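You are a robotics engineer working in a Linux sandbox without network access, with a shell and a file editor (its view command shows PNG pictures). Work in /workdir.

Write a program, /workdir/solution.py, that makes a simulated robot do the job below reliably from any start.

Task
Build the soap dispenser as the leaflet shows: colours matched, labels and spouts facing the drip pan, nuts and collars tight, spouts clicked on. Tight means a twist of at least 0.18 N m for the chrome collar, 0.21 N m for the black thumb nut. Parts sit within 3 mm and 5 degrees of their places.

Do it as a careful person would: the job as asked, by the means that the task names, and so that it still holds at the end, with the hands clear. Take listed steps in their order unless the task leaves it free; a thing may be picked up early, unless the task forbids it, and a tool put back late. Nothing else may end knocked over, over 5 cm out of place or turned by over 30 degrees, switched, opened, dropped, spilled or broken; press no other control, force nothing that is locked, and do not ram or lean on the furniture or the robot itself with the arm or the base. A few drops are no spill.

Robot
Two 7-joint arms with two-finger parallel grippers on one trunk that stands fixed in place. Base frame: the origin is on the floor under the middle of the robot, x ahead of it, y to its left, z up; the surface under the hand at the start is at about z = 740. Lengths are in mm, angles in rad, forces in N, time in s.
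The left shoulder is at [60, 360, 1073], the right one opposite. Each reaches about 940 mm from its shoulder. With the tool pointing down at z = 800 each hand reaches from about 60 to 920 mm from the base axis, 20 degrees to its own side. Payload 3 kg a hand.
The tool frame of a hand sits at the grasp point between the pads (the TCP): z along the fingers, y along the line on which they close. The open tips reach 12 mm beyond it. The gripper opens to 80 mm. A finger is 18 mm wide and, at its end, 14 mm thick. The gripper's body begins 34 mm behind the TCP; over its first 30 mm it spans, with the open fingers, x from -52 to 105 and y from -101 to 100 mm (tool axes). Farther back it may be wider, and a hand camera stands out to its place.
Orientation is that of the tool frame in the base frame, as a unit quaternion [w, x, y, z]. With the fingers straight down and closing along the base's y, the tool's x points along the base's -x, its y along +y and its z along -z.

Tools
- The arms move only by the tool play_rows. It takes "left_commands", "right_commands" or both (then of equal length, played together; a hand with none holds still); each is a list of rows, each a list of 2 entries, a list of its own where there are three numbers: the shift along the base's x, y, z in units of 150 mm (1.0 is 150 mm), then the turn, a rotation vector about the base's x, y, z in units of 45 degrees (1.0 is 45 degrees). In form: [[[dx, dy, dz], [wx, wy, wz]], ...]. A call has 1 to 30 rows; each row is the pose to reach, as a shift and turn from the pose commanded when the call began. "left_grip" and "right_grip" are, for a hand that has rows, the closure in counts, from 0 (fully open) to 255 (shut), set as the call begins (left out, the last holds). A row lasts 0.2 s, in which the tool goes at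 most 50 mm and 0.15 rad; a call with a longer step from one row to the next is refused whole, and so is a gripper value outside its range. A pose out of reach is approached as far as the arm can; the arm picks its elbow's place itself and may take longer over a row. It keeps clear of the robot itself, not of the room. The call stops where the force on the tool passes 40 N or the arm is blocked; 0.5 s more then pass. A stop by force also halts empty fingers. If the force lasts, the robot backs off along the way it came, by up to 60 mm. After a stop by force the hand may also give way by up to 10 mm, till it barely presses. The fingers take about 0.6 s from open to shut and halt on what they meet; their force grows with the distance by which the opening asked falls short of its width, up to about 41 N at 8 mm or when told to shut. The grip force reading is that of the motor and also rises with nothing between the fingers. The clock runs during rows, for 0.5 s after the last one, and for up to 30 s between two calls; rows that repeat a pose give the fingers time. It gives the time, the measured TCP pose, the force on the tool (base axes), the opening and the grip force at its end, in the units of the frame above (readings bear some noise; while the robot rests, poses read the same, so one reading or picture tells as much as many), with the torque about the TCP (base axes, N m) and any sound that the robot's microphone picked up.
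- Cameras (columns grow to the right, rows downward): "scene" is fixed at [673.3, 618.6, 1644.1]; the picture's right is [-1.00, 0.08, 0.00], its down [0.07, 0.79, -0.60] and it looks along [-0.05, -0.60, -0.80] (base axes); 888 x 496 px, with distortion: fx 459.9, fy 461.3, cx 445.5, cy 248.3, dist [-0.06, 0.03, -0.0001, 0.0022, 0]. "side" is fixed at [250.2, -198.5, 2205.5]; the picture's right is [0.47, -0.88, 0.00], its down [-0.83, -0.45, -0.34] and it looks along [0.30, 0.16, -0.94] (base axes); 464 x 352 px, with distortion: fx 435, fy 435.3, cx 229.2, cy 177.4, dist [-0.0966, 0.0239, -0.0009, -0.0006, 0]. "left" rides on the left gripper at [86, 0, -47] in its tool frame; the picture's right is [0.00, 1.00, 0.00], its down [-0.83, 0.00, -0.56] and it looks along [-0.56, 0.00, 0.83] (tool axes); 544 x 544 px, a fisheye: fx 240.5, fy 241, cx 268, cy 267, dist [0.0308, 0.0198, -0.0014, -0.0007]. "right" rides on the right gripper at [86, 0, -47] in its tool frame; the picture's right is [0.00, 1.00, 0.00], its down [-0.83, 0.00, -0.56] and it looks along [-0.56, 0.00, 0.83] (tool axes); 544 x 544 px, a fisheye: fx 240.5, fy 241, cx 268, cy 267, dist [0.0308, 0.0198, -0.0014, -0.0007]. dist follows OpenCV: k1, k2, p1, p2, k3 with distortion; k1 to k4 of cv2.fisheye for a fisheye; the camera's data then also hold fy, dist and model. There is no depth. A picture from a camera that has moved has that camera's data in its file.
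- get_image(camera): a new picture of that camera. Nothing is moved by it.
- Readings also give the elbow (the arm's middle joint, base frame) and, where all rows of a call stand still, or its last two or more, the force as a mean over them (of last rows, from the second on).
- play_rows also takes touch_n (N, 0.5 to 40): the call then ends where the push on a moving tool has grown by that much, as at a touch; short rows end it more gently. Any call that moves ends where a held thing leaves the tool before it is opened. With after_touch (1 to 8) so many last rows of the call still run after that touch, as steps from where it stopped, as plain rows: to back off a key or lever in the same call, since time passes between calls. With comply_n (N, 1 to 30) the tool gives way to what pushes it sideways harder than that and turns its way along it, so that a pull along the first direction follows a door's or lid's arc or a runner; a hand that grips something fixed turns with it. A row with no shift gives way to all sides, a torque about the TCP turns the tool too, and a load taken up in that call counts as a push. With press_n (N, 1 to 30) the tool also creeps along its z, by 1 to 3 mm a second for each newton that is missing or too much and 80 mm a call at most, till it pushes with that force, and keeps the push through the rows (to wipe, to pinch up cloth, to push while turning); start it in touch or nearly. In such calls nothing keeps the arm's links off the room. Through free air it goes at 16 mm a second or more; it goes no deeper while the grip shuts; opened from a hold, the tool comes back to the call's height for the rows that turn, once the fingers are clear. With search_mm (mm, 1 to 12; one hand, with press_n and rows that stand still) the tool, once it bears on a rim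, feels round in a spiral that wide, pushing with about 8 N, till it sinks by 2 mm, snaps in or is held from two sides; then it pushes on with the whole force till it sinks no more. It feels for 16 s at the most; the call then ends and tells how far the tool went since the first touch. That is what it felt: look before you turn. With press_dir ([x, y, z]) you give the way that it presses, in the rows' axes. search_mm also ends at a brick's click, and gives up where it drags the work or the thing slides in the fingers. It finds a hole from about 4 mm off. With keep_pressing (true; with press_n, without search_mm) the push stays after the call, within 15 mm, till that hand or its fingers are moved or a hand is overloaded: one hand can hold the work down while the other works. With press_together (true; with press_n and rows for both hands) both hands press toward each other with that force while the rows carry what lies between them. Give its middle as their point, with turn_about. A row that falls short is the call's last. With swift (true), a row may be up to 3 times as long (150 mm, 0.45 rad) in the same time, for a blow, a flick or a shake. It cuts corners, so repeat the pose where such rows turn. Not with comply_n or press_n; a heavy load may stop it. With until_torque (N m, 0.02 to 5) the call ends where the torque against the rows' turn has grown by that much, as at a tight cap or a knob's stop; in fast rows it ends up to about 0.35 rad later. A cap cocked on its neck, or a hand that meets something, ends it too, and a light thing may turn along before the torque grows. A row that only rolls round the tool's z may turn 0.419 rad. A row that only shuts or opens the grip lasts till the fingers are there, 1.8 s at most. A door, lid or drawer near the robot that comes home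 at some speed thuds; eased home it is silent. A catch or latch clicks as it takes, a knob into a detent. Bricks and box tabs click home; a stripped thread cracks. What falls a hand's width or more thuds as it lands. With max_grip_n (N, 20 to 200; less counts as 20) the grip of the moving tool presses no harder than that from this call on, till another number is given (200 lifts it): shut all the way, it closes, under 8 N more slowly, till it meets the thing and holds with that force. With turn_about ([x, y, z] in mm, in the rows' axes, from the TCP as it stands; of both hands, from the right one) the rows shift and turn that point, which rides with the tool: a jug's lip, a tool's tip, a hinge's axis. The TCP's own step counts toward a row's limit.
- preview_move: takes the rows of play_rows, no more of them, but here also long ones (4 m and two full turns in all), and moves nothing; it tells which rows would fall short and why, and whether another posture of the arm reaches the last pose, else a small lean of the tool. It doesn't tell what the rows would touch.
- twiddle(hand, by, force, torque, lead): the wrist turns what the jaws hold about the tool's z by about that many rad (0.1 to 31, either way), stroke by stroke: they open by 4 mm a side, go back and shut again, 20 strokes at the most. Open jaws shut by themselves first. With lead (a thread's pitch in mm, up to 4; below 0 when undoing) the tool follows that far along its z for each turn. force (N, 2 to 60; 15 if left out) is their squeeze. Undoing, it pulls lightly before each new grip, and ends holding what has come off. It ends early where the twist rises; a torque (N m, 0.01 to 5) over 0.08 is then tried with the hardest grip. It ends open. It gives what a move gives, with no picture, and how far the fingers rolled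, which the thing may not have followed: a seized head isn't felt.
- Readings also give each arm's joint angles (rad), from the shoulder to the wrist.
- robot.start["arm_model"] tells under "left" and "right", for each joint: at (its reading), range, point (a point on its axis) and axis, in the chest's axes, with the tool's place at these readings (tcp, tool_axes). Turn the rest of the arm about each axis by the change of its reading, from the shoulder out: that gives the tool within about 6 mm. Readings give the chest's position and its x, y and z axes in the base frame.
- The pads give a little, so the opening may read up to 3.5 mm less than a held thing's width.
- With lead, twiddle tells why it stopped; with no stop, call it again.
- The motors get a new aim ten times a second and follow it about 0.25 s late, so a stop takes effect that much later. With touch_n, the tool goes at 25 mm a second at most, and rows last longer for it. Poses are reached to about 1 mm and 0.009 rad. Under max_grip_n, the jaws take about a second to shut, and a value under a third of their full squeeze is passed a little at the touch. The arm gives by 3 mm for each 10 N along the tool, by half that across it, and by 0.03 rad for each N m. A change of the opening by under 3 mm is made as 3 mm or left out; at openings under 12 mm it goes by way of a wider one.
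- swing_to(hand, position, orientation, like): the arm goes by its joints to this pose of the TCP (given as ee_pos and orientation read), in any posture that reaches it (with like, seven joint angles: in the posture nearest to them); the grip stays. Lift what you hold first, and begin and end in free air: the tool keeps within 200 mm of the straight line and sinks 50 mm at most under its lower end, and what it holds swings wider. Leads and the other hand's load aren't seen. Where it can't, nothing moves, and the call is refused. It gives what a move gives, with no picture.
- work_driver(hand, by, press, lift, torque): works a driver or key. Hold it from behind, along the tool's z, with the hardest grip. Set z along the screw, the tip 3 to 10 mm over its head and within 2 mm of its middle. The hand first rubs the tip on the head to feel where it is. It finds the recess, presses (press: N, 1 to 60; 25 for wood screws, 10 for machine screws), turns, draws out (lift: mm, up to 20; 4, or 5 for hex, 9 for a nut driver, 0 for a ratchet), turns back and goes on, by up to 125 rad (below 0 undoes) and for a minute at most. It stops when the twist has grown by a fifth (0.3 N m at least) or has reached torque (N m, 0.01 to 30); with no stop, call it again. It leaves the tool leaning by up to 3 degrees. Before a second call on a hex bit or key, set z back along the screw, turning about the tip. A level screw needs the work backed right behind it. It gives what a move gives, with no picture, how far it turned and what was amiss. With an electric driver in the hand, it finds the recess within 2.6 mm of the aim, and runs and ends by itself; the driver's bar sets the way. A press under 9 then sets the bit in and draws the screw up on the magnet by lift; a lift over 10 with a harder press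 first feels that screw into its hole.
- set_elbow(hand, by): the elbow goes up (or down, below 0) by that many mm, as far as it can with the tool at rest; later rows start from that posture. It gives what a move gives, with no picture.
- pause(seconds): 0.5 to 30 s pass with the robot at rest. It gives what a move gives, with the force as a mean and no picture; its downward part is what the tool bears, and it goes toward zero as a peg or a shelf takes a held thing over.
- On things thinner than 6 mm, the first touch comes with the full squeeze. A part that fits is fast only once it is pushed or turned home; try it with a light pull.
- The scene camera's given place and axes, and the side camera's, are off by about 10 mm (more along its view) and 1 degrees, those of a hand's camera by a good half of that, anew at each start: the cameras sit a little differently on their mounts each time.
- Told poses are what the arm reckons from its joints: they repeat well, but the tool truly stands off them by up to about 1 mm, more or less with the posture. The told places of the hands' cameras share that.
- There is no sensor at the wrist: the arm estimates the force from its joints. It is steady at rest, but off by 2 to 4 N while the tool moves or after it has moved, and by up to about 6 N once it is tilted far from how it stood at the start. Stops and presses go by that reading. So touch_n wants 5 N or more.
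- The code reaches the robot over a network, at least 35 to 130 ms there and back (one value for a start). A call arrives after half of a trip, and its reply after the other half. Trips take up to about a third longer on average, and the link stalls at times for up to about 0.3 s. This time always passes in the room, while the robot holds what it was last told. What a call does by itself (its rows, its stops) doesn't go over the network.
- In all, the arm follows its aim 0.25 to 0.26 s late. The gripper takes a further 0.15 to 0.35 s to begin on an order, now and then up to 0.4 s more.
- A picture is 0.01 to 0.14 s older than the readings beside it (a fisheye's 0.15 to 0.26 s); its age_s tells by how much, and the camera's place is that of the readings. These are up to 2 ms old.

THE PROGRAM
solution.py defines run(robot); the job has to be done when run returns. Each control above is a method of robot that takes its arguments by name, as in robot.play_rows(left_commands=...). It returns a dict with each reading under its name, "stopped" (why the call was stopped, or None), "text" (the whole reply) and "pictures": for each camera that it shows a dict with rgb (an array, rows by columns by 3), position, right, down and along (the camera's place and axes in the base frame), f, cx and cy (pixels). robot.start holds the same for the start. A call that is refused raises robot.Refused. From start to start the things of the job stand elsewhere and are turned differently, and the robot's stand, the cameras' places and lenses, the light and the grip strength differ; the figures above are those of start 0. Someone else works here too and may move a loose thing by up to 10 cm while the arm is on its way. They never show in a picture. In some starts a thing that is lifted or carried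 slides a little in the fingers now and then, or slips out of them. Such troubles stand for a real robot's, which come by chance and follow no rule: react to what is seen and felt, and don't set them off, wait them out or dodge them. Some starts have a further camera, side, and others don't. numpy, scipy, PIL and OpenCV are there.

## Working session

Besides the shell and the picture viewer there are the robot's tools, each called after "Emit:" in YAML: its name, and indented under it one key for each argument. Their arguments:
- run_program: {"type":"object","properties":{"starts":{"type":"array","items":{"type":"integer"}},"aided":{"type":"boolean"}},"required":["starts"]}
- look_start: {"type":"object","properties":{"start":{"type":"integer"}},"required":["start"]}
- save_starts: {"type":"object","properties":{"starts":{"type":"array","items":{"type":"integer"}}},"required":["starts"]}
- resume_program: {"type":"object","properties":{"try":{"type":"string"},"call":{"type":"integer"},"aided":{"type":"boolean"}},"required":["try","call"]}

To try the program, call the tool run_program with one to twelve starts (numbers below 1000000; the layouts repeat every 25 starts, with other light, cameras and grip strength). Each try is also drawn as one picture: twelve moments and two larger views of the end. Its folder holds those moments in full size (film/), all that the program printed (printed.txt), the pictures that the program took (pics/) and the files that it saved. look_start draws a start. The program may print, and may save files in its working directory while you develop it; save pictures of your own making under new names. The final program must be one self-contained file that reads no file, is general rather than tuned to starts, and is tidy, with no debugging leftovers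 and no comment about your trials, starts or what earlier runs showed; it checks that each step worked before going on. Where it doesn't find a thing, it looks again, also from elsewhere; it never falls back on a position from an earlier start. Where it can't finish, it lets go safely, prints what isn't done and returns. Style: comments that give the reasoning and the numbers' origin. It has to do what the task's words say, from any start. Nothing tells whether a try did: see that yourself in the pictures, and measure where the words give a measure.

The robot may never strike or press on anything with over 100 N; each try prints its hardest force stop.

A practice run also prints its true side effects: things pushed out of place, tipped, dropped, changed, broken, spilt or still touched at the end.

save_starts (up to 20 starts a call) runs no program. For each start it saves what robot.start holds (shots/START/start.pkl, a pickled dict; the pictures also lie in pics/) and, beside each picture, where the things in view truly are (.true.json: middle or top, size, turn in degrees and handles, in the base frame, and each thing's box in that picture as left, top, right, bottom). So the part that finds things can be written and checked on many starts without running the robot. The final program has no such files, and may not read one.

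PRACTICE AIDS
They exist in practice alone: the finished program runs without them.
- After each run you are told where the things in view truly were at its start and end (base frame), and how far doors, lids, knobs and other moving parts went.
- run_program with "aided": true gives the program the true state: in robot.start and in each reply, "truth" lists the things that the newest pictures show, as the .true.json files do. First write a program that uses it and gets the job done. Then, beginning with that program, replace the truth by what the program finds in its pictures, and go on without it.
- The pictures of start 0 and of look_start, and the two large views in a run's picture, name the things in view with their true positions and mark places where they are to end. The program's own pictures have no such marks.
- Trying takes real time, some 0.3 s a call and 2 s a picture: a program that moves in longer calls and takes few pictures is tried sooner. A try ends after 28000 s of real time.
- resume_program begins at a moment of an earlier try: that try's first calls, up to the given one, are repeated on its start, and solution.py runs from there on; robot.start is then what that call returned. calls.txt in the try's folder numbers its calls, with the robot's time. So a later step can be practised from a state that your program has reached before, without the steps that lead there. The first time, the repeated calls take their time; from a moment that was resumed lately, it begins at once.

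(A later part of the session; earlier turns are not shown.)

```bash
cd /workdir && cat src/50_plan.py
```

```text
# --------------------------------------------------------------------------------------------
# Planning: which hand takes a part how, and where it is set down on the way if need be.
# --------------------------------------------------------------------------------------------

HOVER = 65.0                 # over a grasp by this much, the hand's camera has the part in its middle
DESCENT = 20.0               # mm a row: in the 0.25 s that a stop takes, the arm's give then adds under 50 N


def grip(point, below, width, headings, most, spare=(16, 10), cost=0.0, rest=0, fine=90, inward=9, aside=(0,), rolls=(0,)):
    """A family of grips on a part that rests in the given way.

    The pads meet at the point (in the part's frame) and reach no more than `below` under it. They
    close along y turned by a heading, and the tool leans about that line by up to `most`. The
    jaws open by `spare` more than the width. Only leans up to `fine` may fit the part into place.
    To get a part out of a corner, the pads may also stand aside (mm) or close askew (degrees).
    """
    return types.SimpleNamespace(**locals())


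ALONG_X, ALONG_Y = (90, 270), (0, 180)
ACROSS_ARM = (0, 20, 160, 180, 200, 340)
ASKEW = (40, 140, 220, 320)                # a pad then pushes the spout's arm round by some degrees
CORNER = dict(cost=2, fine=-1, aside=(0, -6, 6), rolls=(0, -12, 12))
GRIPS = {
    # The pan's wall is pinched: beside the tile slots there is no room for a finger outside it.
    "pan": [grip((-22, y, 10), 4, 2.5, ALONG_X, 42, (14,), abs(y) / 25) for y in (0, -35, 35)]
           + [grip((0, y, 9), 6, 47, ALONG_X, 42, cost=2, fine=-1) for y in (0, -35, 35)]
           + [grip((0, -93.5, 9.5), 4.5, 2.5, ALONG_Y, 42, (14,), 3, fine=-1)],
    # By its tab, with the finger tips over the rim of the pan that it goes into; or across its width.
    "grid": [grip((0, 0, 16), 4, 4, ALONG_X, 42, (12,))]
            + [grip((0, y, 5), below, 39, ALONG_X, 42, (12, 8), 2 + abs(y) / 30 + (below < 3), fine=-1)
               for y in (0, -25, 25, -50, 50, -75, 75) for below in (4, 1.5)],
    # By its ends, with the tips clear of the pocket's lip behind its slot. Pinched by its faces, it
    # would lean over between the pads.
    "tile": [grip((-2, 0, 22), 6, 44, ALONG_Y, 42, (12, 8)), grip((0, 0, 6), 6, 44, ALONG_Y, 56, (12, 8), rest=3, fine=-1),
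             *(grip((0, 0, z), 1.5, 44, ALONG_Y, 56, (12, 8), 1, rest) for rest in (1, 2) for z in (21, 25))],
    "flask": [grip((0, 0, 102), 9, 24, range(0, 360, 15), 63, (20, 12), 0.5, fine=42),
              grip((0, 0, 79), 8, 48, range(0, 360, 90), 49),
              *(grip((0, 0, z), 9, 48, range(0, 360, 90), 126, cost=1, fine=56) for z in (64, 35)),
              grip((0, 0, 45), 9, 48, range(0, 360, 90), 126, (10,), 2, fine=-1, aside=(-8, 8))],
    # Where it lies at the start, only fingers in its holes can lean far enough to reach it.
    "bar": [grip((0, y, 3), 2.7, 42, ALONG_X, 21, (14, 10), abs(y) / 18) for y in (0, -36, 36)]
           + [grip((0, -36, 2.5), below, 46, ALONG_Y, 28, (12,), 3, fine=-1) for below in (2.1, 5.5)],
    "nut": [grip((0, 0, 10), 7, 27, (0,), 49, fine=21), grip((0, 0, 10), 7, 27, ALONG_X, 42, rest=1, fine=-1),
            grip((0, 0, 10), 5, 27, (0,), 42, rest=2, fine=-1)],
    "pump": [grip((0, 0, 20), 7.5, 8, (0,), 42, (16,)), grip((0, 0, 24), 7, 8, ALONG_X, 49, (16,), 2, 1)],
    "collar": [grip((0, 0, 11), 6, 34, (0,), 49, fine=21), grip((0, 0, 9), 7, 34, ALONG_X, 49, rest=1, fine=-1),
               grip((0, 0, 7), 6, 34, (0,), 49, rest=2, fine=-1)],
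    # One that lies on its side is taken from the tip of its arm to its back, to turn it about that
    # arm, or by its ends, to bring it to where there is room for that.
    "spout": [grip((0, 0, 14), 7, 23.5, ACROSS_ARM, 42, fine=28), grip((0, 0, 14), 7, 23.5, ASKEW, 42, cost=1, fine=-1)]
             + [grip((-22.9, y, 15), below, 69.3, ALONG_X, 49, (10.7,), rest=rest, fine=-1, inward=5.5)
                for rest, y, below in ((1, -4.8, 3.2), (2, 4.8, 3.2), (3, 0, 7))]
             + [grip((0, 0, 11.5), below, 23, ALONG_Y, 21, cost=cost, rest=rest, fine=-1)
                for rest in (1, 2, 3) for below, cost in ((8, 0), (2, 1))]
             + [grip((0, 0, 18), 5, 23.5, ACROSS_ARM + ASKEW, 56, (9,), **CORNER),
                grip((-22.9, 0, 15), 8, 69.3, ALONG_X, 56, (10.7,), inward=5.5, **CORNER),
                *(grip((x, 0, 17), 4, 7.6, ALONG_Y, 56, (9,), **CORNER) for x in (-30, -48))]}


class Grasps:
    """All ways to hold a kind of part: tool poses in the part's frame, and what goes with each."""

    def __init__(self, kind):
        rows, skin = [], kind.shape.solids.skin(2 if kind.radius < 45 else 3)
        for g in GRIPS[kind.name]:
            rest, shut = kind.rests[g.rest], hand_solids(g.width + 4)
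            near = skin[np.linalg.norm(skin - g.point, axis=1) < 120]
            for towards, lean, aside in itertools.product(g.headings, range(-g.most, g.most + 1, 7), g.aside):
                R = turn(Y, lean) @ DOWN
                side = 1 if lean >= 0 else -1
                # From the finger's lowest corner the point lies up and, unless the finger stands
                # on that corner, inward.
                inward = -g.inward * side * np.cos(np.radians(2 * lean))
                to_point = place(R, (-9 * side, 0, 12.25)) + g.below * Z + (inward + aside) * X
                if abs(lean) > 90:
                    to_point = 3 * R[:3, 2] + aside * X
                at_point = inverse(rest) @ shift(place(rest, g.point)) @ turn(Z, towards)
                local = place(inverse(at_point @ shift(-to_point) @ R), near)
                if shut.only(slice(0, 4)).distance(local).min() > 0.2 and shut.only(slice(4, 8)).distance(local).min() > 2.5:
                    rows += [(at_point @ turn(X, roll) @ shift(-to_point) @ R, g.width, g.width + spare,
                              g.cost + (spare != g.spare[0]) + abs(aside) / 4 + abs(roll) / 5, abs(lean) <= g.fine)
                             for spare, roll in itertools.product(g.spare, g.rolls)]
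        self.T, self.width, self.opening, self.cost, self.fine = map(np.array, zip(*rows))
        n = kind.fold or 24
        self.spins = np.array([turn(Z, 360 * k / n) for k in range(n)])


class RoughGrasps:
    """Ways to hold a part just as it lies: the finger tips anywhere beside it, at any yaw and lean."""

    def __init__(self, part, relief):
        skin = place(part.T, np.random.default_rng(0).permutation(part.kind.skin)[:900])
        corners, rows = np.array([(x, y, 12.25) for x in (-9, 9) for y in (-19, -5, 5, 19)]), []
        for yaw, lean, roll in itertools.product(range(0, 180, 15), range(-56, 57, 14), range(-24, 25, 12)):
            R = turn(Z, yaw) @ turn(X, roll) @ turn(Y, lean) @ DOWN
            # In the tool's axes: its places with the fingers' lowest edge 1 mm over points of the skin.
            at = (skin[:60] + Z) @ R[:3, :3] - (-9 * np.sign(lean), 0, 12.25)
            x, y, z = (skin @ R[:3, :3] - at[:, None]).transpose(2, 0, 1)
            # The part's width within the pads' middle, within their edge, and some way beyond that.
            zones = [(np.abs(x) < half) & (z > back) & (z < tip) for half, back, tip in ((6, -5, 10), (9, -7, 12.25), (13, -36, 16))]
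            low, high = np.where(zones, y, 1e3).min(2), np.where(zones, y, -1e3).max(2)
            inner, width, outer = high - low
            # Sides that part by under 6 mm over those 7 mm are within 23 degrees of the pads.
            for k in np.flatnonzero((inner > 2) & (outer - inner < 6) & (width < 68) & ~((z < -30) & (np.abs(x) < 26)).any(1)):
                T = R @ shift(at[k] + Y * (low + high)[1, k] / 2)
                tips = place(T, corners + np.sign(corners) * Y * width[k] / 2)
                if (tips[:, 2] > relief.at(tips, 2)).all():
                    cost = np.linalg.norm(np.cross(part.middle - T[:3, 3], R[:3, 1])) / 15 + (outer - inner)[k] / 2
                    rows += [(inverse(part.T) @ T @ turn(Z, spin), width[k], cost) for spin in (0, 180)]
        self.T, self.width, self.cost = map(np.array, zip(*rows or [(np.eye(4), 0, np.inf)]))
        self.opening = self.width + 10


class Planner:
    STAGE = 6.0              # a setting down costs as much as leaning the tool by 60 degrees more

    def __init__(self, world, arms):
        self.world, self.arms, self.grasps = world, arms, {}
        hand = hand_solids(0)
        parts = [hand.only([k]).skin(spacing) for k, spacing in enumerate((4.6, 7, 4.6, 7, 11.5, 11.5, 23, 11.5))]
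        self.points = np.concatenate(parts)
        self.fingers = sum(len(p) for p in parts[:4])
        # As the jaws open, a finger's inner face marks where it was and its outer face where it gets to.
        y = self.points[:, 1]
        self.side = np.concatenate([np.full(len(p), s) for p, s in zip(parts, (1, 1, -1, -1, 0, 0, 0, 0))])
        self.outer = np.clip(np.abs(y) / 14.5, 0, 1)
        self.ball = np.array([leaning(a, b) for a in range(0, 91, 18) for b in range(0, 360, 360 // (1 + a // 5))])

    def hand_points(self, arm, tools, width, opening):
        """Points on the hand, the wrist and the forearm's end for each tool pose; the fingers' come first."""
        local = np.repeat(self.points[None], len(tools), 0)
        width, opening = np.reshape(width, (-1, 1)), np.reshape(opening, (-1, 1))
        local[..., 1] += self.side * (width + self.outer * (opening - width)) / 2
        wrist = arm.posture(tools)[2][:, None]
        forearm = wrist + 120 * unit(arm.shoulder - wrist)
        return np.concatenate([local @ tools[:, :3, :3].transpose(0, 2, 1) + tools[:, None, :3, 3],
                               wrist + 72 * self.ball, forearm + 62 * self.ball], 1)

    def cost(self, arm, tools, width, opening, rise, relief):
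        """How awkward it is to bring the hand straight down to each tool pose; infinite if it can't be done."""
        cost = np.full(len(tools), np.inf)
        k = np.flatnonzero(arm.reaches(tools) & arm.reaches(raised(tools, rise)) & (tools[:, 2, 2] < -0.45))
        for k in np.array_split(k, len(k) // 200 + 1):
            points = self.hand_points(arm, tools[k], *(np.broadcast_to(w, len(tools))[k] for w in (width, opening)))
            fingers, body = points[:, :self.fingers], points[:, self.fingers:]
            clear = [(p[..., 2] - relief.at(p, margin)).min(1, initial=1e3) > over
                     for p, margin, over in ((fingers, 2, 0.1), (body, 4, 3), (fingers, 6, 0.1), (body, 12, 8))]
            length, degrees, _ = arm.posture(tools[k])
            awkward = (np.degrees(np.arccos(np.clip(-tools[k, 2, 2], -1, 1))) / 10 + 1.5 * ~clear[2] + 1.0 * ~clear[3]
                       + np.maximum(1 - length / 15, 0) + np.maximum(1.5 - degrees / 20, 0) + np.abs(arm.twist(tools[k])) / 300)
            cost[k] = np.where(clear[0] & clear[1], awkward, np.inf)
        return cost

    def ways(self, grasps, poses, rise, relief, wanted=True, letting_go=False):
        """For a part at any of the poses (pose, grasp, 4, 4): the least cost by arm and grasp, and
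        the pose that has it."""
        poses = np.broadcast_to(poses, (len(poses), len(grasps.T), 4, 4))
        opening = np.minimum(grasps.opening, grasps.width + 12) if letting_go else grasps.opening
        cost = np.full((len(self.arms), *poses.shape[:2]), np.inf)
        for a, arm in enumerate(self.arms):
            g = np.flatnonzero(np.broadcast_to(wanted, (len(self.arms), len(grasps.T)))[a])
            if len(g):
                tools = (poses[:, g] @ grasps.T[g]).reshape(-1, 4, 4)
                widths = (np.tile(w[g], len(poses)) for w in (grasps.width, opening))
                cost[a][:, g] = self.cost(arm, tools, *widths, rise, relief).reshape(len(poses), -1)
        return cost.min(1) + grasps.cost, poses[cost.argmin(1), np.arange(len(grasps.T))]

    @staticmethod
    def rise(part, T, relief):
        """How far a part has to come up from this pose to be free of what is round it."""
        skin = place(T, part.kind.skin)
        return max((relief.at(skin, 4) - skin[:, 2]).max(), 5)

    def spots(self, part, rest, relief, away):
        """Free places on the mat for a part that rests so, where both hands get at it best, each
        with a cost for being cramped or near the points in `away`. What can't stand goes into a holder."""
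        if rest[2, 2] > 0.9 and not part.kind.stands:
            return [(T @ turn(Z, yaw), 0) for T in self.world.holders(part) for yaw in (0, 180)
                    if not len(away) or np.linalg.norm(place(T, part.kind.middle) - part.middle) > 25]
        mat = self.world.mat.T
        room = Relief(Solids(), distance_to(np.abs(relief.z - mat[2, 3]) > 0.5))
        centres = place(mat, np.stack(np.meshgrid(np.arange(-145, 60, 8.0), np.arange(-370, 371, 16.0), [0.0]), -1).reshape(-1, 3))
        # The hand's body reaches about 100 mm to each side of what it takes.
        near = np.maximum(150 - np.linalg.norm(centres[:, None, :2] - np.reshape(away, (-1, 3))[:, :2], axis=2).min(1, initial=150), 0)
        farther_arm = np.max([np.linalg.norm((centres - arm.shoulder)[:, :2], axis=1) for arm in self.arms], axis=0)
        rest = shift(-place(rest, part.kind.middle) * [1, 1, 0]) @ rest
        outline = place(rest, part.kind.skin[::len(part.kind.skin) // 120 + 1])
        yaws = np.arange(0, 360 if rest[2, 2] ** 2 < 0.99 else 360 / part.kind.fold if part.kind.fold else 1, 30)
        found = []
        for yaw in yaws + heading(mat[:3, 0]):
            free = room.at(centres[:, None] + place(turn(Z, yaw), outline)).min(1)
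            merit = np.where(free > 5 + part.kind.radius / 25, 3 * np.minimum(free, 30) - np.maximum(farther_arm, 740) - 10 * near, -np.inf)
            for _ in range(3 if len(yaws) > 6 else 6):
                k = merit.argmax()
                if merit[k] > -np.inf:
                    found.append((shift(centres[k]) @ turn(Z, yaw) @ rest, max(1.5 - free[k] / 14, 0) + near[k] / 10))
                merit[np.linalg.norm(centres - centres[k], axis=1) < 70] = -np.inf
        return found

    @staticmethod
    def tipped(kind, grasps, T, degrees):
        """The part at a pose, tipped about each grasp's closing line and standing on its edge. To lay
        it down, that line is also made level, or the lower finger would reach the mat first."""
        R, closing = np.zeros((len(grasps.T), 4, 4)) + np.eye(4), grasps.T[:, :3, 1]
        levelling = np.cross(T[2, :3], closing) * (closing @ T[2, :3])[:, None] * (abs(T[2, 2]) < 0.5)
        R[:, :3, :3] = (Rotation.from_rotvec(levelling) * Rotation.from_rotvec(closing * np.radians(degrees))).as_matrix()
        poses = T @ shift(kind.middle) @ R @ shift(-kind.middle)
        skin = kind.skin[::len(kind.skin) // 300 + 1]
        poses[:, 2, 3] = place(T, skin)[:, 2].min() - (poses[:, 2, :3] @ skin.T).min(1)
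        return poses

    def take(self, part, relief, rough=False):
        """The grasps of a part's kind, and their costs and the part's pose for taking it where it is."""
        if part.kind not in self.grasps:
            self.grasps[part.kind] = Grasps(part.kind)
        grasps, rise = RoughGrasps(part, relief) if rough else self.grasps[part.kind], max(self.rise(part, part.T, relief) + 20, HOVER)
        # A round part that lies is given the turn about its axis that its grips were made for.
        T = part.T if part.kind.fold else part.T @ turn(Z, heading(part.T[2]) - 90)
        cost, start = self.ways(grasps, part.T[None, None] if rough else (T @ grasps.spins)[:, None], rise, relief)
        for tool in part.misses:
            cost += 4 * (np.abs(start @ grasps.T - tool)[..., :3, :3].max((-1, -2)) < 0.3)
        return grasps, cost, start

    def cheapest(self, grasps, cost, start, to, final):
        """The move with the least cost of those given by arm and grasp, or None."""
        a, g = np.unravel_index(cost.argmin(), cost.shape)
        if np.isinf(cost[a, g]):
            return None
        return types.SimpleNamespace(arm=self.arms[a], start=start[a, g], to=to[a, g], final=final[a, g], cost=cost[a, g], grasp=grasps.T[g],
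                                     width=grasps.width[g], opening=grasps.opening[g], rough=isinstance(grasps, RoughGrasps))

    def plan(self, part, goal, aside=False, away=()):
        """The next move that brings a part towards its goal, or None. With `aside`, it is to be
        set down on the mat in any case."""
        kind, relief = part.kind, self.world.relief(part)
        grasps, take, start = self.take(part, relief)
        if not np.isfinite(take).any():
            return None
        fit_in, to = self.ways(grasps, (goal @ grasps.spins)[:, None], self.rise(part, goal, relief) + 20, relief, grasps.fine, True)
        set_down, down_at = np.full(take.shape, np.inf), to.copy()
        direct = np.inf if aside else fit_in
        # Costs are worked out backwards from the goal: by way of one place on the mat, and failing
        # that by way of more. A part let go of on its edge, tipped by up to 24 degrees, falls onto its foot.
        upright, plain = kind.rests[:1], grasps.cost < 2
        now = kind.nearest_rest(part.T)
        lying = [now] + [rest for rest in kind.unheld if rest[2, 2] < 0.75 and not np.allclose(rest, now)]
        further = [(lying, plain), ([now], False)] if part.T[2, 2] < -0.75 else [(lying if part.T[2, 2] < 0.75 else upright, False)]
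        for rests, more in ((upright, False), (upright, plain), *further):
            if (take + direct).min() < self.STAGE + 2 or np.isfinite(take + set_down).any():
                break
            onward = np.minimum(fit_in, set_down)
            stages = [(crowded + self.STAGE + (self.ways(grasps, (T @ grasps.spins)[:, None], HOVER, relief, np.isfinite(onward))[0]
                                               + onward).min(), T) for rest in rests for T, crowded in self.spots(part, rest, relief, away)]
            for value, T in sorted(stages, key=lambda stage: stage[0])[:30]:
                turned_over = part.T[2, :3] @ T[2, :3] < 0.75 and kind.fold or part.T[2, 2] < 0.75 <= T[2, 2]
                for tip in (0, -12, 12, -24, 24) if turned_over and (kind.stands or T[2, 2] < 0.75) else (0,):
                    if np.isfinite(value):
                        poses = np.array([self.tipped(kind, grasps, S, tip) for S in T @ grasps.spins])
                        cost, at = self.ways(grasps, poses, HOVER, relief, np.isfinite(take) | more, True)
                        cost += value + abs(tip) / 8
                        better = cost < set_down
                        set_down[better], down_at[better] = cost[better], at[better]
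        final = direct <= set_down
        return self.cheapest(grasps, take + np.minimum(direct, set_down), start, np.where(final[..., None, None], to, down_at), final)

    def extricate(self, part, away):
        """A move that only gets a part out of a tight spot and into the open, leaning as it does. Or None."""
        relief = self.world.relief(part)
        grasps, take, start = self.take(part, relief, rough=True)
        spots = sorted(self.spots(part, part.kind.resting(pose(axes=part.T[:3, :3])), relief, [part.middle, *away]), key=lambda spot: spot[1])
        if not spots:
            return None
        # A finger may reach under the part's lowest point; it is then let go of from a little higher.
        poses = np.array([raised(T, up) for T, _ in spots[:12] for up in (0, 8, 16)])[:, None]
        set_down, to = self.ways(grasps, poses, HOVER, relief, take < np.sort(take, None)[:100][-1] + 0.01, True)
        return self.cheapest(grasps, take + set_down, start, to, np.zeros(take.shape, bool))

    def push(self, arm, part):
        """Tool poses to begin and end a push on a small part with the tube of the pump in hand,
        which reaches where the hand's body has no room. Or None. It goes towards the nearest place
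        that is 70 mm from all that is tall, and no farther from the robot than the base."""
        world, pump, skin = self.world, arm.part.kind.skin, place(part.T, part.kind.skin)
        with_it, without, floor = world.relief(), world.relief(part), skin[:, 2].min()
        cramped = distance_to(without.z > floor + 45) < 70
        cramped[int(world.base.T[0, 3]) - Relief.LOW[0]:] = True
        to_go = Relief(Solids(), distance_to(~cramped))
        foot = skin[skin[:, 2] < floor + 8]
        # The tube's end stays 5 mm over the ground: pushed that low, the part slides and doesn't tip.
        centre = np.r_[foot[:, :2].mean(0), floor + 5 - pump[:, 2].min()]
        clear = lambda points, relief, margin=2: (points[..., 2] > relief.at(points, margin)).all()
        pushes = []
        for way in (leaning(90, towards) for towards in range(0, 360, 6)):
            start, steps = centre - 17.5 * way, np.linspace(0, 32, 9)[:, None, None] * way
            if clear(pump + start, with_it) and clear(pump + start + steps, without) and clear(foot + 2 * Z + steps, without, -1):
                pushes.append((to_go.at(centre + 30 * way), start, start + 35 * way))
        holds = np.array([turn(Z, spin) @ inverse(arm.hold) for spin in range(0, 360, 15)])
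        for _, *ends in sorted(pushes, key=lambda push: push[0]):
            cost = sum(self.cost(arm, shift(end) @ holds, arm.width, arm.width, 45, with_it) for end in ends)
            if np.isfinite(cost).any():
                return [shift(end) @ holds[cost.argmin()] for end in ends]
        return None

    def crossing(self, arm, B, load, lowest, lane=np.inf):
        """The way to over a tool pose at the lowest height that clears everything by 15 mm: its rows,
        poses every 14 mm from its beginning on, and how high each of these would have to be at least."""
        relief, tops = self.world.relief(), [raised(T, max(lowest - T[2, 3], 0)) for T in (arm.pose, B)]
        for _ in range(6):
            tops = [arm.drawn_in(T) for T in tops]
            rows = arm.sweep(*tops, lane)
            fine = np.array(tops[:1] + [T for a, b in zip(tops[:1] + rows, rows) for T in between(a, b, 14, 4)])
            points = np.concatenate([self.hand_points(arm, fine, arm.gap, arm.gap if len(load) else 80),
                                     load @ fine[:, :3, :3].transpose(0, 2, 1) + fine[:, None, :3, 3]], 1)
            need = fine[:, 2, 3] + (relief.at(points, 15) + 15 - points[..., 2]).max(1)
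            if (need < fine[:, 2, 3] + 1).all():
                break
            tops = [raised(T, max(need[need > fine[:, 2, 3]].max() - T[2, 3], 0)) for T in tops]
        return rows, fine, np.maximum(need, lowest)

    def carry(self, arm, B, load, lowest, lane):
        """Poses along a way for a load, and how much harm a drop would do on it. The load rises only
        where it has to, by a slope that ends a good row early."""
        _, fine, need = self.crossing(arm, B, load, lowest, lane)
        k = np.arange(len(fine))
        need = np.max([(need - 14 * np.maximum(np.abs(k[:, None] - k) - 4, 0)).max(1), arm.pose[2, 3] - 14 * k, B[2, 3] - 14 * k[::-1]], axis=0)
        fine = np.array([arm.drawn_in(raised(T, min(z - T[2, 3], 0))) for T, z in zip(fine, need)])
        # What drops topples by half its height and bounces by some third of its fall. It is past
        # fetching off the table's front edge, and mostly so behind the base.
        x, _, z = (load @ fine[:, :3, :3].transpose(0, 2, 1) + fine[:, None, :3, 3]).transpose(2, 0, 1)
        fall, x = z.min(1) - TABLE, x.mean(1) - self.world.mat.T[0, 3]
        scatter = 20 + np.ptp(z, axis=1) / 2 + fall / 3
        harm = sum(1 / (1 + np.exp(3 * room / scatter)) for room in (x + 194, 65 - x)) + fall / 400
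        to_spare = arm.posture(fine)[1]
        strained = to_spare.min() < min(to_spare[0], to_spare[-1], 18) - 3
        return harm.mean() + len(fine) / 1000 + (strained and lane < np.inf), fine

    def route(self, arm, B, load=np.zeros((0, 3)), lowest=0.0):
        """Rows to a tool pose: straight up, across, and straight down. A load (points in the
        tool's frame) is carried low and over the open front of the mat as far as that can be done."""
        if len(load):
            lanes = self.world.mat.T[0, 3] - np.array([-np.inf, 30, 70, 110])
            fine = min((self.carry(arm, B, load, lowest, lane) for lane in lanes), key=lambda way: way[0])[1]
            across = arm.pace(fine)
        else:
            across, fine, _ = self.crossing(arm, B, load, lowest)
        # A row is repeated at each corner, or the arm would cut it.
        up = between(arm.pose, fine[0]) + [fine[0]] if apart(arm.pose, fine[0])[0] > 2 else []
        down = [fine[-1]] + between(fine[-1], B, DESCENT) if apart(B, fine[-1])[0] > 0.01 else []
        return up + across + down
```

```bash
cd /workdir && cat src/55_scout.py
```

```text
# --------------------------------------------------------------------------------------------
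# Getting about, and looking for things.
# --------------------------------------------------------------------------------------------

HIGH = TABLE + 160           # an empty hand travels with its tips over a flask, wherever that is put


class Trouble(Exception):
    """A step did not go as it should. The message tells what was seen or felt."""


class Slip(Trouble):
    def __init__(self):
        super().__init__("it slipped out of the fingers")


class Missing(Trouble):
    """A part was looked for everywhere in vain."""


class Scout:
    """Moves the hands through free air, and keeps the world up to date with their cameras."""

    # For the left hand, from the mat's middle: x, y, height, yaw, lean and its heading. The right
    # hand does the same mirrored. Together they see each spot of the table from several sides.
    SURVEY = ((-75, 130, 212, 0, 0, 0), (-35, 70, 202, -10, 22, 0), (-65, 400, 222, 20, 0, 0),
              (-15, 330, 222, 70, 12, 90), (5, 330, 227, -90, 0, 0), (-75, 130, 187, -90, 25, -90),
              (-65, 220, 197, -140, 22, 90), (15, 190, 237, -180, 0, 0))

    def __init__(self, robot):
        self.robot, self.readings, self.world = robot, dict(robot.start), World()
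        self.arms = [Arm(robot, self.readings, name, robot.start["arm_model"][name]) for name in ("left", "right")]
        self.planner = Planner(self.world, self.arms)
        self.surveys = 0

    def travel(self, arm, T, gap=None, rest=0, again=True):
        if arm.skew > 0.4:
            arm.raise_elbow()
        if self.world.mat.T is None:
            rows = arm.sweep(arm.pose, T)
        elif arm.part:
            # A load is carried low, unless something whose place isn't known may be in its way.
            load = place(arm.hold, arm.part.kind.skin[::len(arm.part.kind.skin) // 200 + 1])
            hanging = -(load @ T[2, :3]).min()
            rows = self.planner.route(arm, T, load, HIGH - 30 + hanging if self.missing() else 0)
        else:
            rows = self.planner.route(arm, T, lowest=HIGH)
        stopped = arm.play(rows + [T] * rest, gap)
        if arm.part and not arm.holding:
            raise Slip()
        if apart(arm.pose, T)[0] > 5:
            if stopped or not again:
                raise Trouble(f"the {arm.name} hand did not get there ({stopped})")
            # Nothing was in its way, so a joint is at its end. High up, the arm can change its posture.
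            arm.line(raised(arm.pose, max(1020 - arm.pose[2, 3], 0)))
            arm.straighten()
            self.travel(arm, T, gap, rest, again=False)

    def park(self, arm):
        """Out of the other arm's way, and clear of the table and the wall."""
        T = tool_at((470, arm.side * 430, 1020))
        if self.world.mat.T is not None:
            T = tool_at((520, 670 if arm.side > 0 else self.world.mat.T[1, 3] - 470, 1030))
        if max(apart(arm.pose, T)) > 5:
            self.travel(arm, T)
        if arm.skew > 0.35:
            arm.straighten()

    def look(self, arm, T=None, gap=None):
        """A picture from where the hand is, or from a pose. A picture is up to 0.26 s old, so the
        hand rests for two rows first."""
        if T is not None:
            self.park(self.arms[arm is self.arms[0]])
            self.travel(arm, T, gap, rest=2)
        arm.view = View(self.robot.get_image(camera=arm.name)["pictures"][arm.name], arm.camera, arm.told, arm.gap)
        return arm.view

    def survey(self):
        """Pictures of the whole table; each time from somewhat other places."""
        views, (dx, dy, spin) = [], ((0, 0, 0), (-40, -60, 25), (25, 50, -25))[self.surveys % 3]
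        self.surveys += 1
        for arm in self.arms:
            for x, y, z, yaw, lean, towards in self.SURVEY:
                T = tool_at(place(self.world.mat.T, (x + dx, arm.side * (y + dy), z)), arm.side * (yaw + spin), leaning(lean, arm.side * towards))
                T = arm.drawn_in(T, 12)
                if arm.reaches(T):
                    views.append(self.look(arm, T, 80))
        return views

    def missing(self):
        return [part for part in self.world.parts
                if part.T is None and part not in (self.world.leaflet, *(arm.part for arm in self.arms))]

    def search_table(self, views, strict=1.0):
        x, y, _ = self.world.mat.T[:3, 3]
        self.world.search(self.missing(), views, (x - 203, y - 570), (x + 262, y + 570), strict)
        self.find_labels(views)

    def find_labels(self, views):
        for part in self.world.known():
            if part.faces is not None:
                self.world.find_label(part, views)

    def begin(self):
        """Find the mat, learn from it how the cameras sit, and find the kit."""
        world, views = self.world, []
        for x, y, z in ((470, 430, 1020), (560, 250, 1080), (620, 400, 1080)):
            views += [self.look(arm, tool_at((x, arm.side * y, z))) for arm in self.arms]
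            if world.find_mat(views) > 0.25:
                break
            world.mat.T = None
        else:
            raise Trouble("the mat is not to be seen")
        views, mat, base, bar = self.survey(), world.mat, world.base, world.bar
        calibrate(views, [mat], lambda thing: Solids(), (30, 20, 12, 8, 5, 4), "teal")
        calibrate(views, [mat], lambda thing: Solids(), (5, 4, 3, 3, 2))
        # The kit comes with the base in the mat's middle and with the bar, the tiles and the pumps
        # in their holders. That is tried first; what isn't seen there is searched for like the rest.
        base.T, bar.T = mat.T @ shift(35, 0, 12), world.holders(bar)[0]
        others = lambda thing: world.solids(thing)
        calibrate(views, [mat, base, bar], others, (5, 4, 4, 3, 3, 2.5, 2, 2))
        for arm in self.arms:
            centre_on_pads(arm.camera, views)
        calibrate(views, [mat, base, bar], others, (4, 3, 2.5, 2, 2), mounts=False)
        world.find_leaflet(views)
        for part in (base, bar, *world.tiles, *world.pumps):
            for T in world.holders(part) if part.T is None else [part.T]:
                near = world.best_views(part, T, views)
                evidence, T = world.refine(part, T, near, FLAT) if near else (0, T)
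                part.T = None
                if evidence > part.kind.seen:
                    part.find(T, near)
                    break
        self.search_table(views)

    def look_round(self, points, count, heights, normals=None, without=None):
        """Pictures of the points from different sides, with the TCP at any of the heights. Points
        with normals are on a face, which may well be hidden from every side."""
        world, centre, choices = self.world, points.mean(0), []
        others, relief = world.solids(without), world.relief()
        for arm in self.arms:
            tools = np.array([arm.drawn_in(tool_at((*centre[:2], z), yaw) @ shift(back, 0, 0), 10)
                              for yaw in range(0, 360, 30) for z in heights for back in (0, 45)])
            room = np.isfinite(self.planner.cost(arm, raised(tools, -15), 70, 90, 15, relief))
            for T in tools[room]:
                view = arm.view.moved(T)
                sight = view.eye - points
                square_on = 1 if normals is None else np.maximum((unit(sight) * normals).sum(1) - 0.25, 0)
                worth = (view.sees(points) & ~others.hide(points, view.eye, 2)) * square_on / (sight ** 2).sum(1)
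                if worth.any():
                    choices.append([worth, unit(view.eye - centre), arm, T])
        if not choices and normals is None:
            raise Trouble("no camera can get a view of it")
        chosen, need = [], np.ones(len(points))
        while choices and len(chosen) < count:
            # What has been seen matters less from then on, and a change of arms takes time.
            best = max(choices, key=lambda c: c[0] @ need * (1 if any(c[2] is d[2] for d in chosen) else 0.7))
            chosen.append(best)
            need[best[0] > 0] *= 0.5
            choices = [c for c in choices if angle_between(c[1], best[1]) > 28]
        return [self.look(arm, T, 80) for _, _, arm, T in sorted(chosen, key=lambda c: (c[2] is not chosen[0][2], c[2].twist(c[3])))]

    def review(self, point, strict=1.0):
        """Look at all that is within reach of a drop or of someone's 10 cm from a point. What is
        no longer where it was is searched for there, with all else that is missing."""
        world = self.world
        spots = np.array([(point[0] + x, point[1] + y, 0) for x in range(-120, 121, 40) for y in range(-120, 121, 40)], float)
        spots[:, 2] = world.relief().at(spots) + 8
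        views = self.look_round(spots[spots[:, 2] > TABLE], 5, (HIGH, HIGH + 45))
        self.confirm([part for part in world.known() if np.linalg.norm((part.middle - point)[:2]) < 120 + part.kind.radius], views)
        world.search([part for part in self.missing() if part.last is not None], views, point[:2] - 200, point[:2] + 200, strict)
        self.find_labels(views)

    def confirm(self, parts, views):
        """Fit parts anew. Those count as lost whose place is well in view and bears no sign of them."""
        world = self.world
        if world.base in parts and world.base.placed:
            evidence, T = world.refine_base(views)
            if evidence > world.base.kind.seen and world.base.off(T) > 1:
                world.move(world.base, T)
        for part in parts:
            near = world.best_views(part, part.T, views)
            if near and part not in (world.base, world.leaflet) and not world.locked(part):
                evidence, T = world.refine(part, part.T, near, SNUG if part.placed else FLAT)
                if evidence > part.kind.seen:
                    if not part.placed and part.off(T) > 2:
                        part.T, part.views, part.inspected = T, near, False
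                elif evidence < (0.4 if part.placed else 0.8) * part.kind.seen and world.witness(part, T, near)[1] > 30:
                    part.lose()

    def measure_hosts(self, part):
        """Measure from several sides where the base stands, and the part on it that this one goes on."""
        world, base = self.world, self.world.base
        points = place(base.T, base.shape.edges[::10, :3])
        views = self.look_round(np.vstack([points, place(part.seat, part.shape.edges[::10, :3])]), 4, (HIGH, HIGH + 45), without=base)
        evidence, T = world.refine_base(views)
        if evidence < base.kind.seen:
            # What stands on the base is left out of the search for it, and then moved with it.
            views = self.survey()
            with world.supposing({other: None for other in world.known() if other.placed}):
                world.search([base], views, points.mean(0)[:2] - 280, points.mean(0)[:2] + 280)
                T = base.T
            if T is None:
                raise Missing("the base is nowhere to be seen")
        world.move(base, T)
        if part.host is not base and not self.perched(part.host, views):
            world.move(part.host, world.refine(part.host, part.host.T, views, SNUG)[1])

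    def perched(self, part, views):
        """Whether this is the pan or the grid, caught on the rim round its place. It then has to be put in anew."""
        T = self.world.refine_perched(part, views) if part in (self.world.pan, self.world.grid) else None
        if T is not None:
            part.T, part.views, part.inspected, part.placed, part.fitted = T, views, True, False, False
        return T is not None

    def find(self, part):
        """Look for a lost part: first round the place where it was, then over the whole table. The
        second time a fainter sign of it will do, as it is looked at closely before it is touched."""
        for strict in (1.0, 0.7):
            if part.T is None and part.last is not None:
                self.review(place(part.last, part.kind.middle), strict)
            if part.T is None:
                self.search_table(self.survey(), strict)
        if part.T is None:
            raise Missing("it is nowhere to be seen")

    def close_ups(self, part):
        top = place(part.T, part.kind.skin)[:, 2].max()
        return self.look_round(place(part.T, part.shape.edges[::len(part.shape.edges) // 20 + 1, :3]), 3,
                               top + np.array([45, 80, 120, 160]), without=part)

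    def inspect(self, part, views=None):
        """How a part leans or lies is only told well enough from close by."""
        views, middle, wide = views or self.close_ups(part), part.middle, 45 + part.kind.radius
        part.last, part.T = part.T, None
        self.world.search([part], views, middle[:2] - wide, middle[:2] + wide, 0.85)
        if part.T is None:
            part.ghosts.append(middle)
            part.lose()
            raise Trouble("it is not where it was")
        part.inspected = len(views) > 1
        self.find_labels(views)

    def look_at_face(self, part, face):
        """A picture of the place where the label is if the part has this pose."""
        points = place(face, part.kind.label.reshape(-1, 3)[::4])
        return self.look_round(points, 1, points[:, 2].mean() + np.array([40, 80, 125]), -face[:3, 0], part)

    def look_for_label(self, part):
        """Look at the places that have not been seen well, until the label is found."""
        for face in part.T @ part.kind.likes:
            k = np.abs(part.T @ part.kind.likes - face).sum((1, 2)).argmin()      # the pose turns as more is seen
            if part.faces is not None and part.faces[k, 1] < 0.15:
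                self.find_labels(self.look_at_face(part, face))
```

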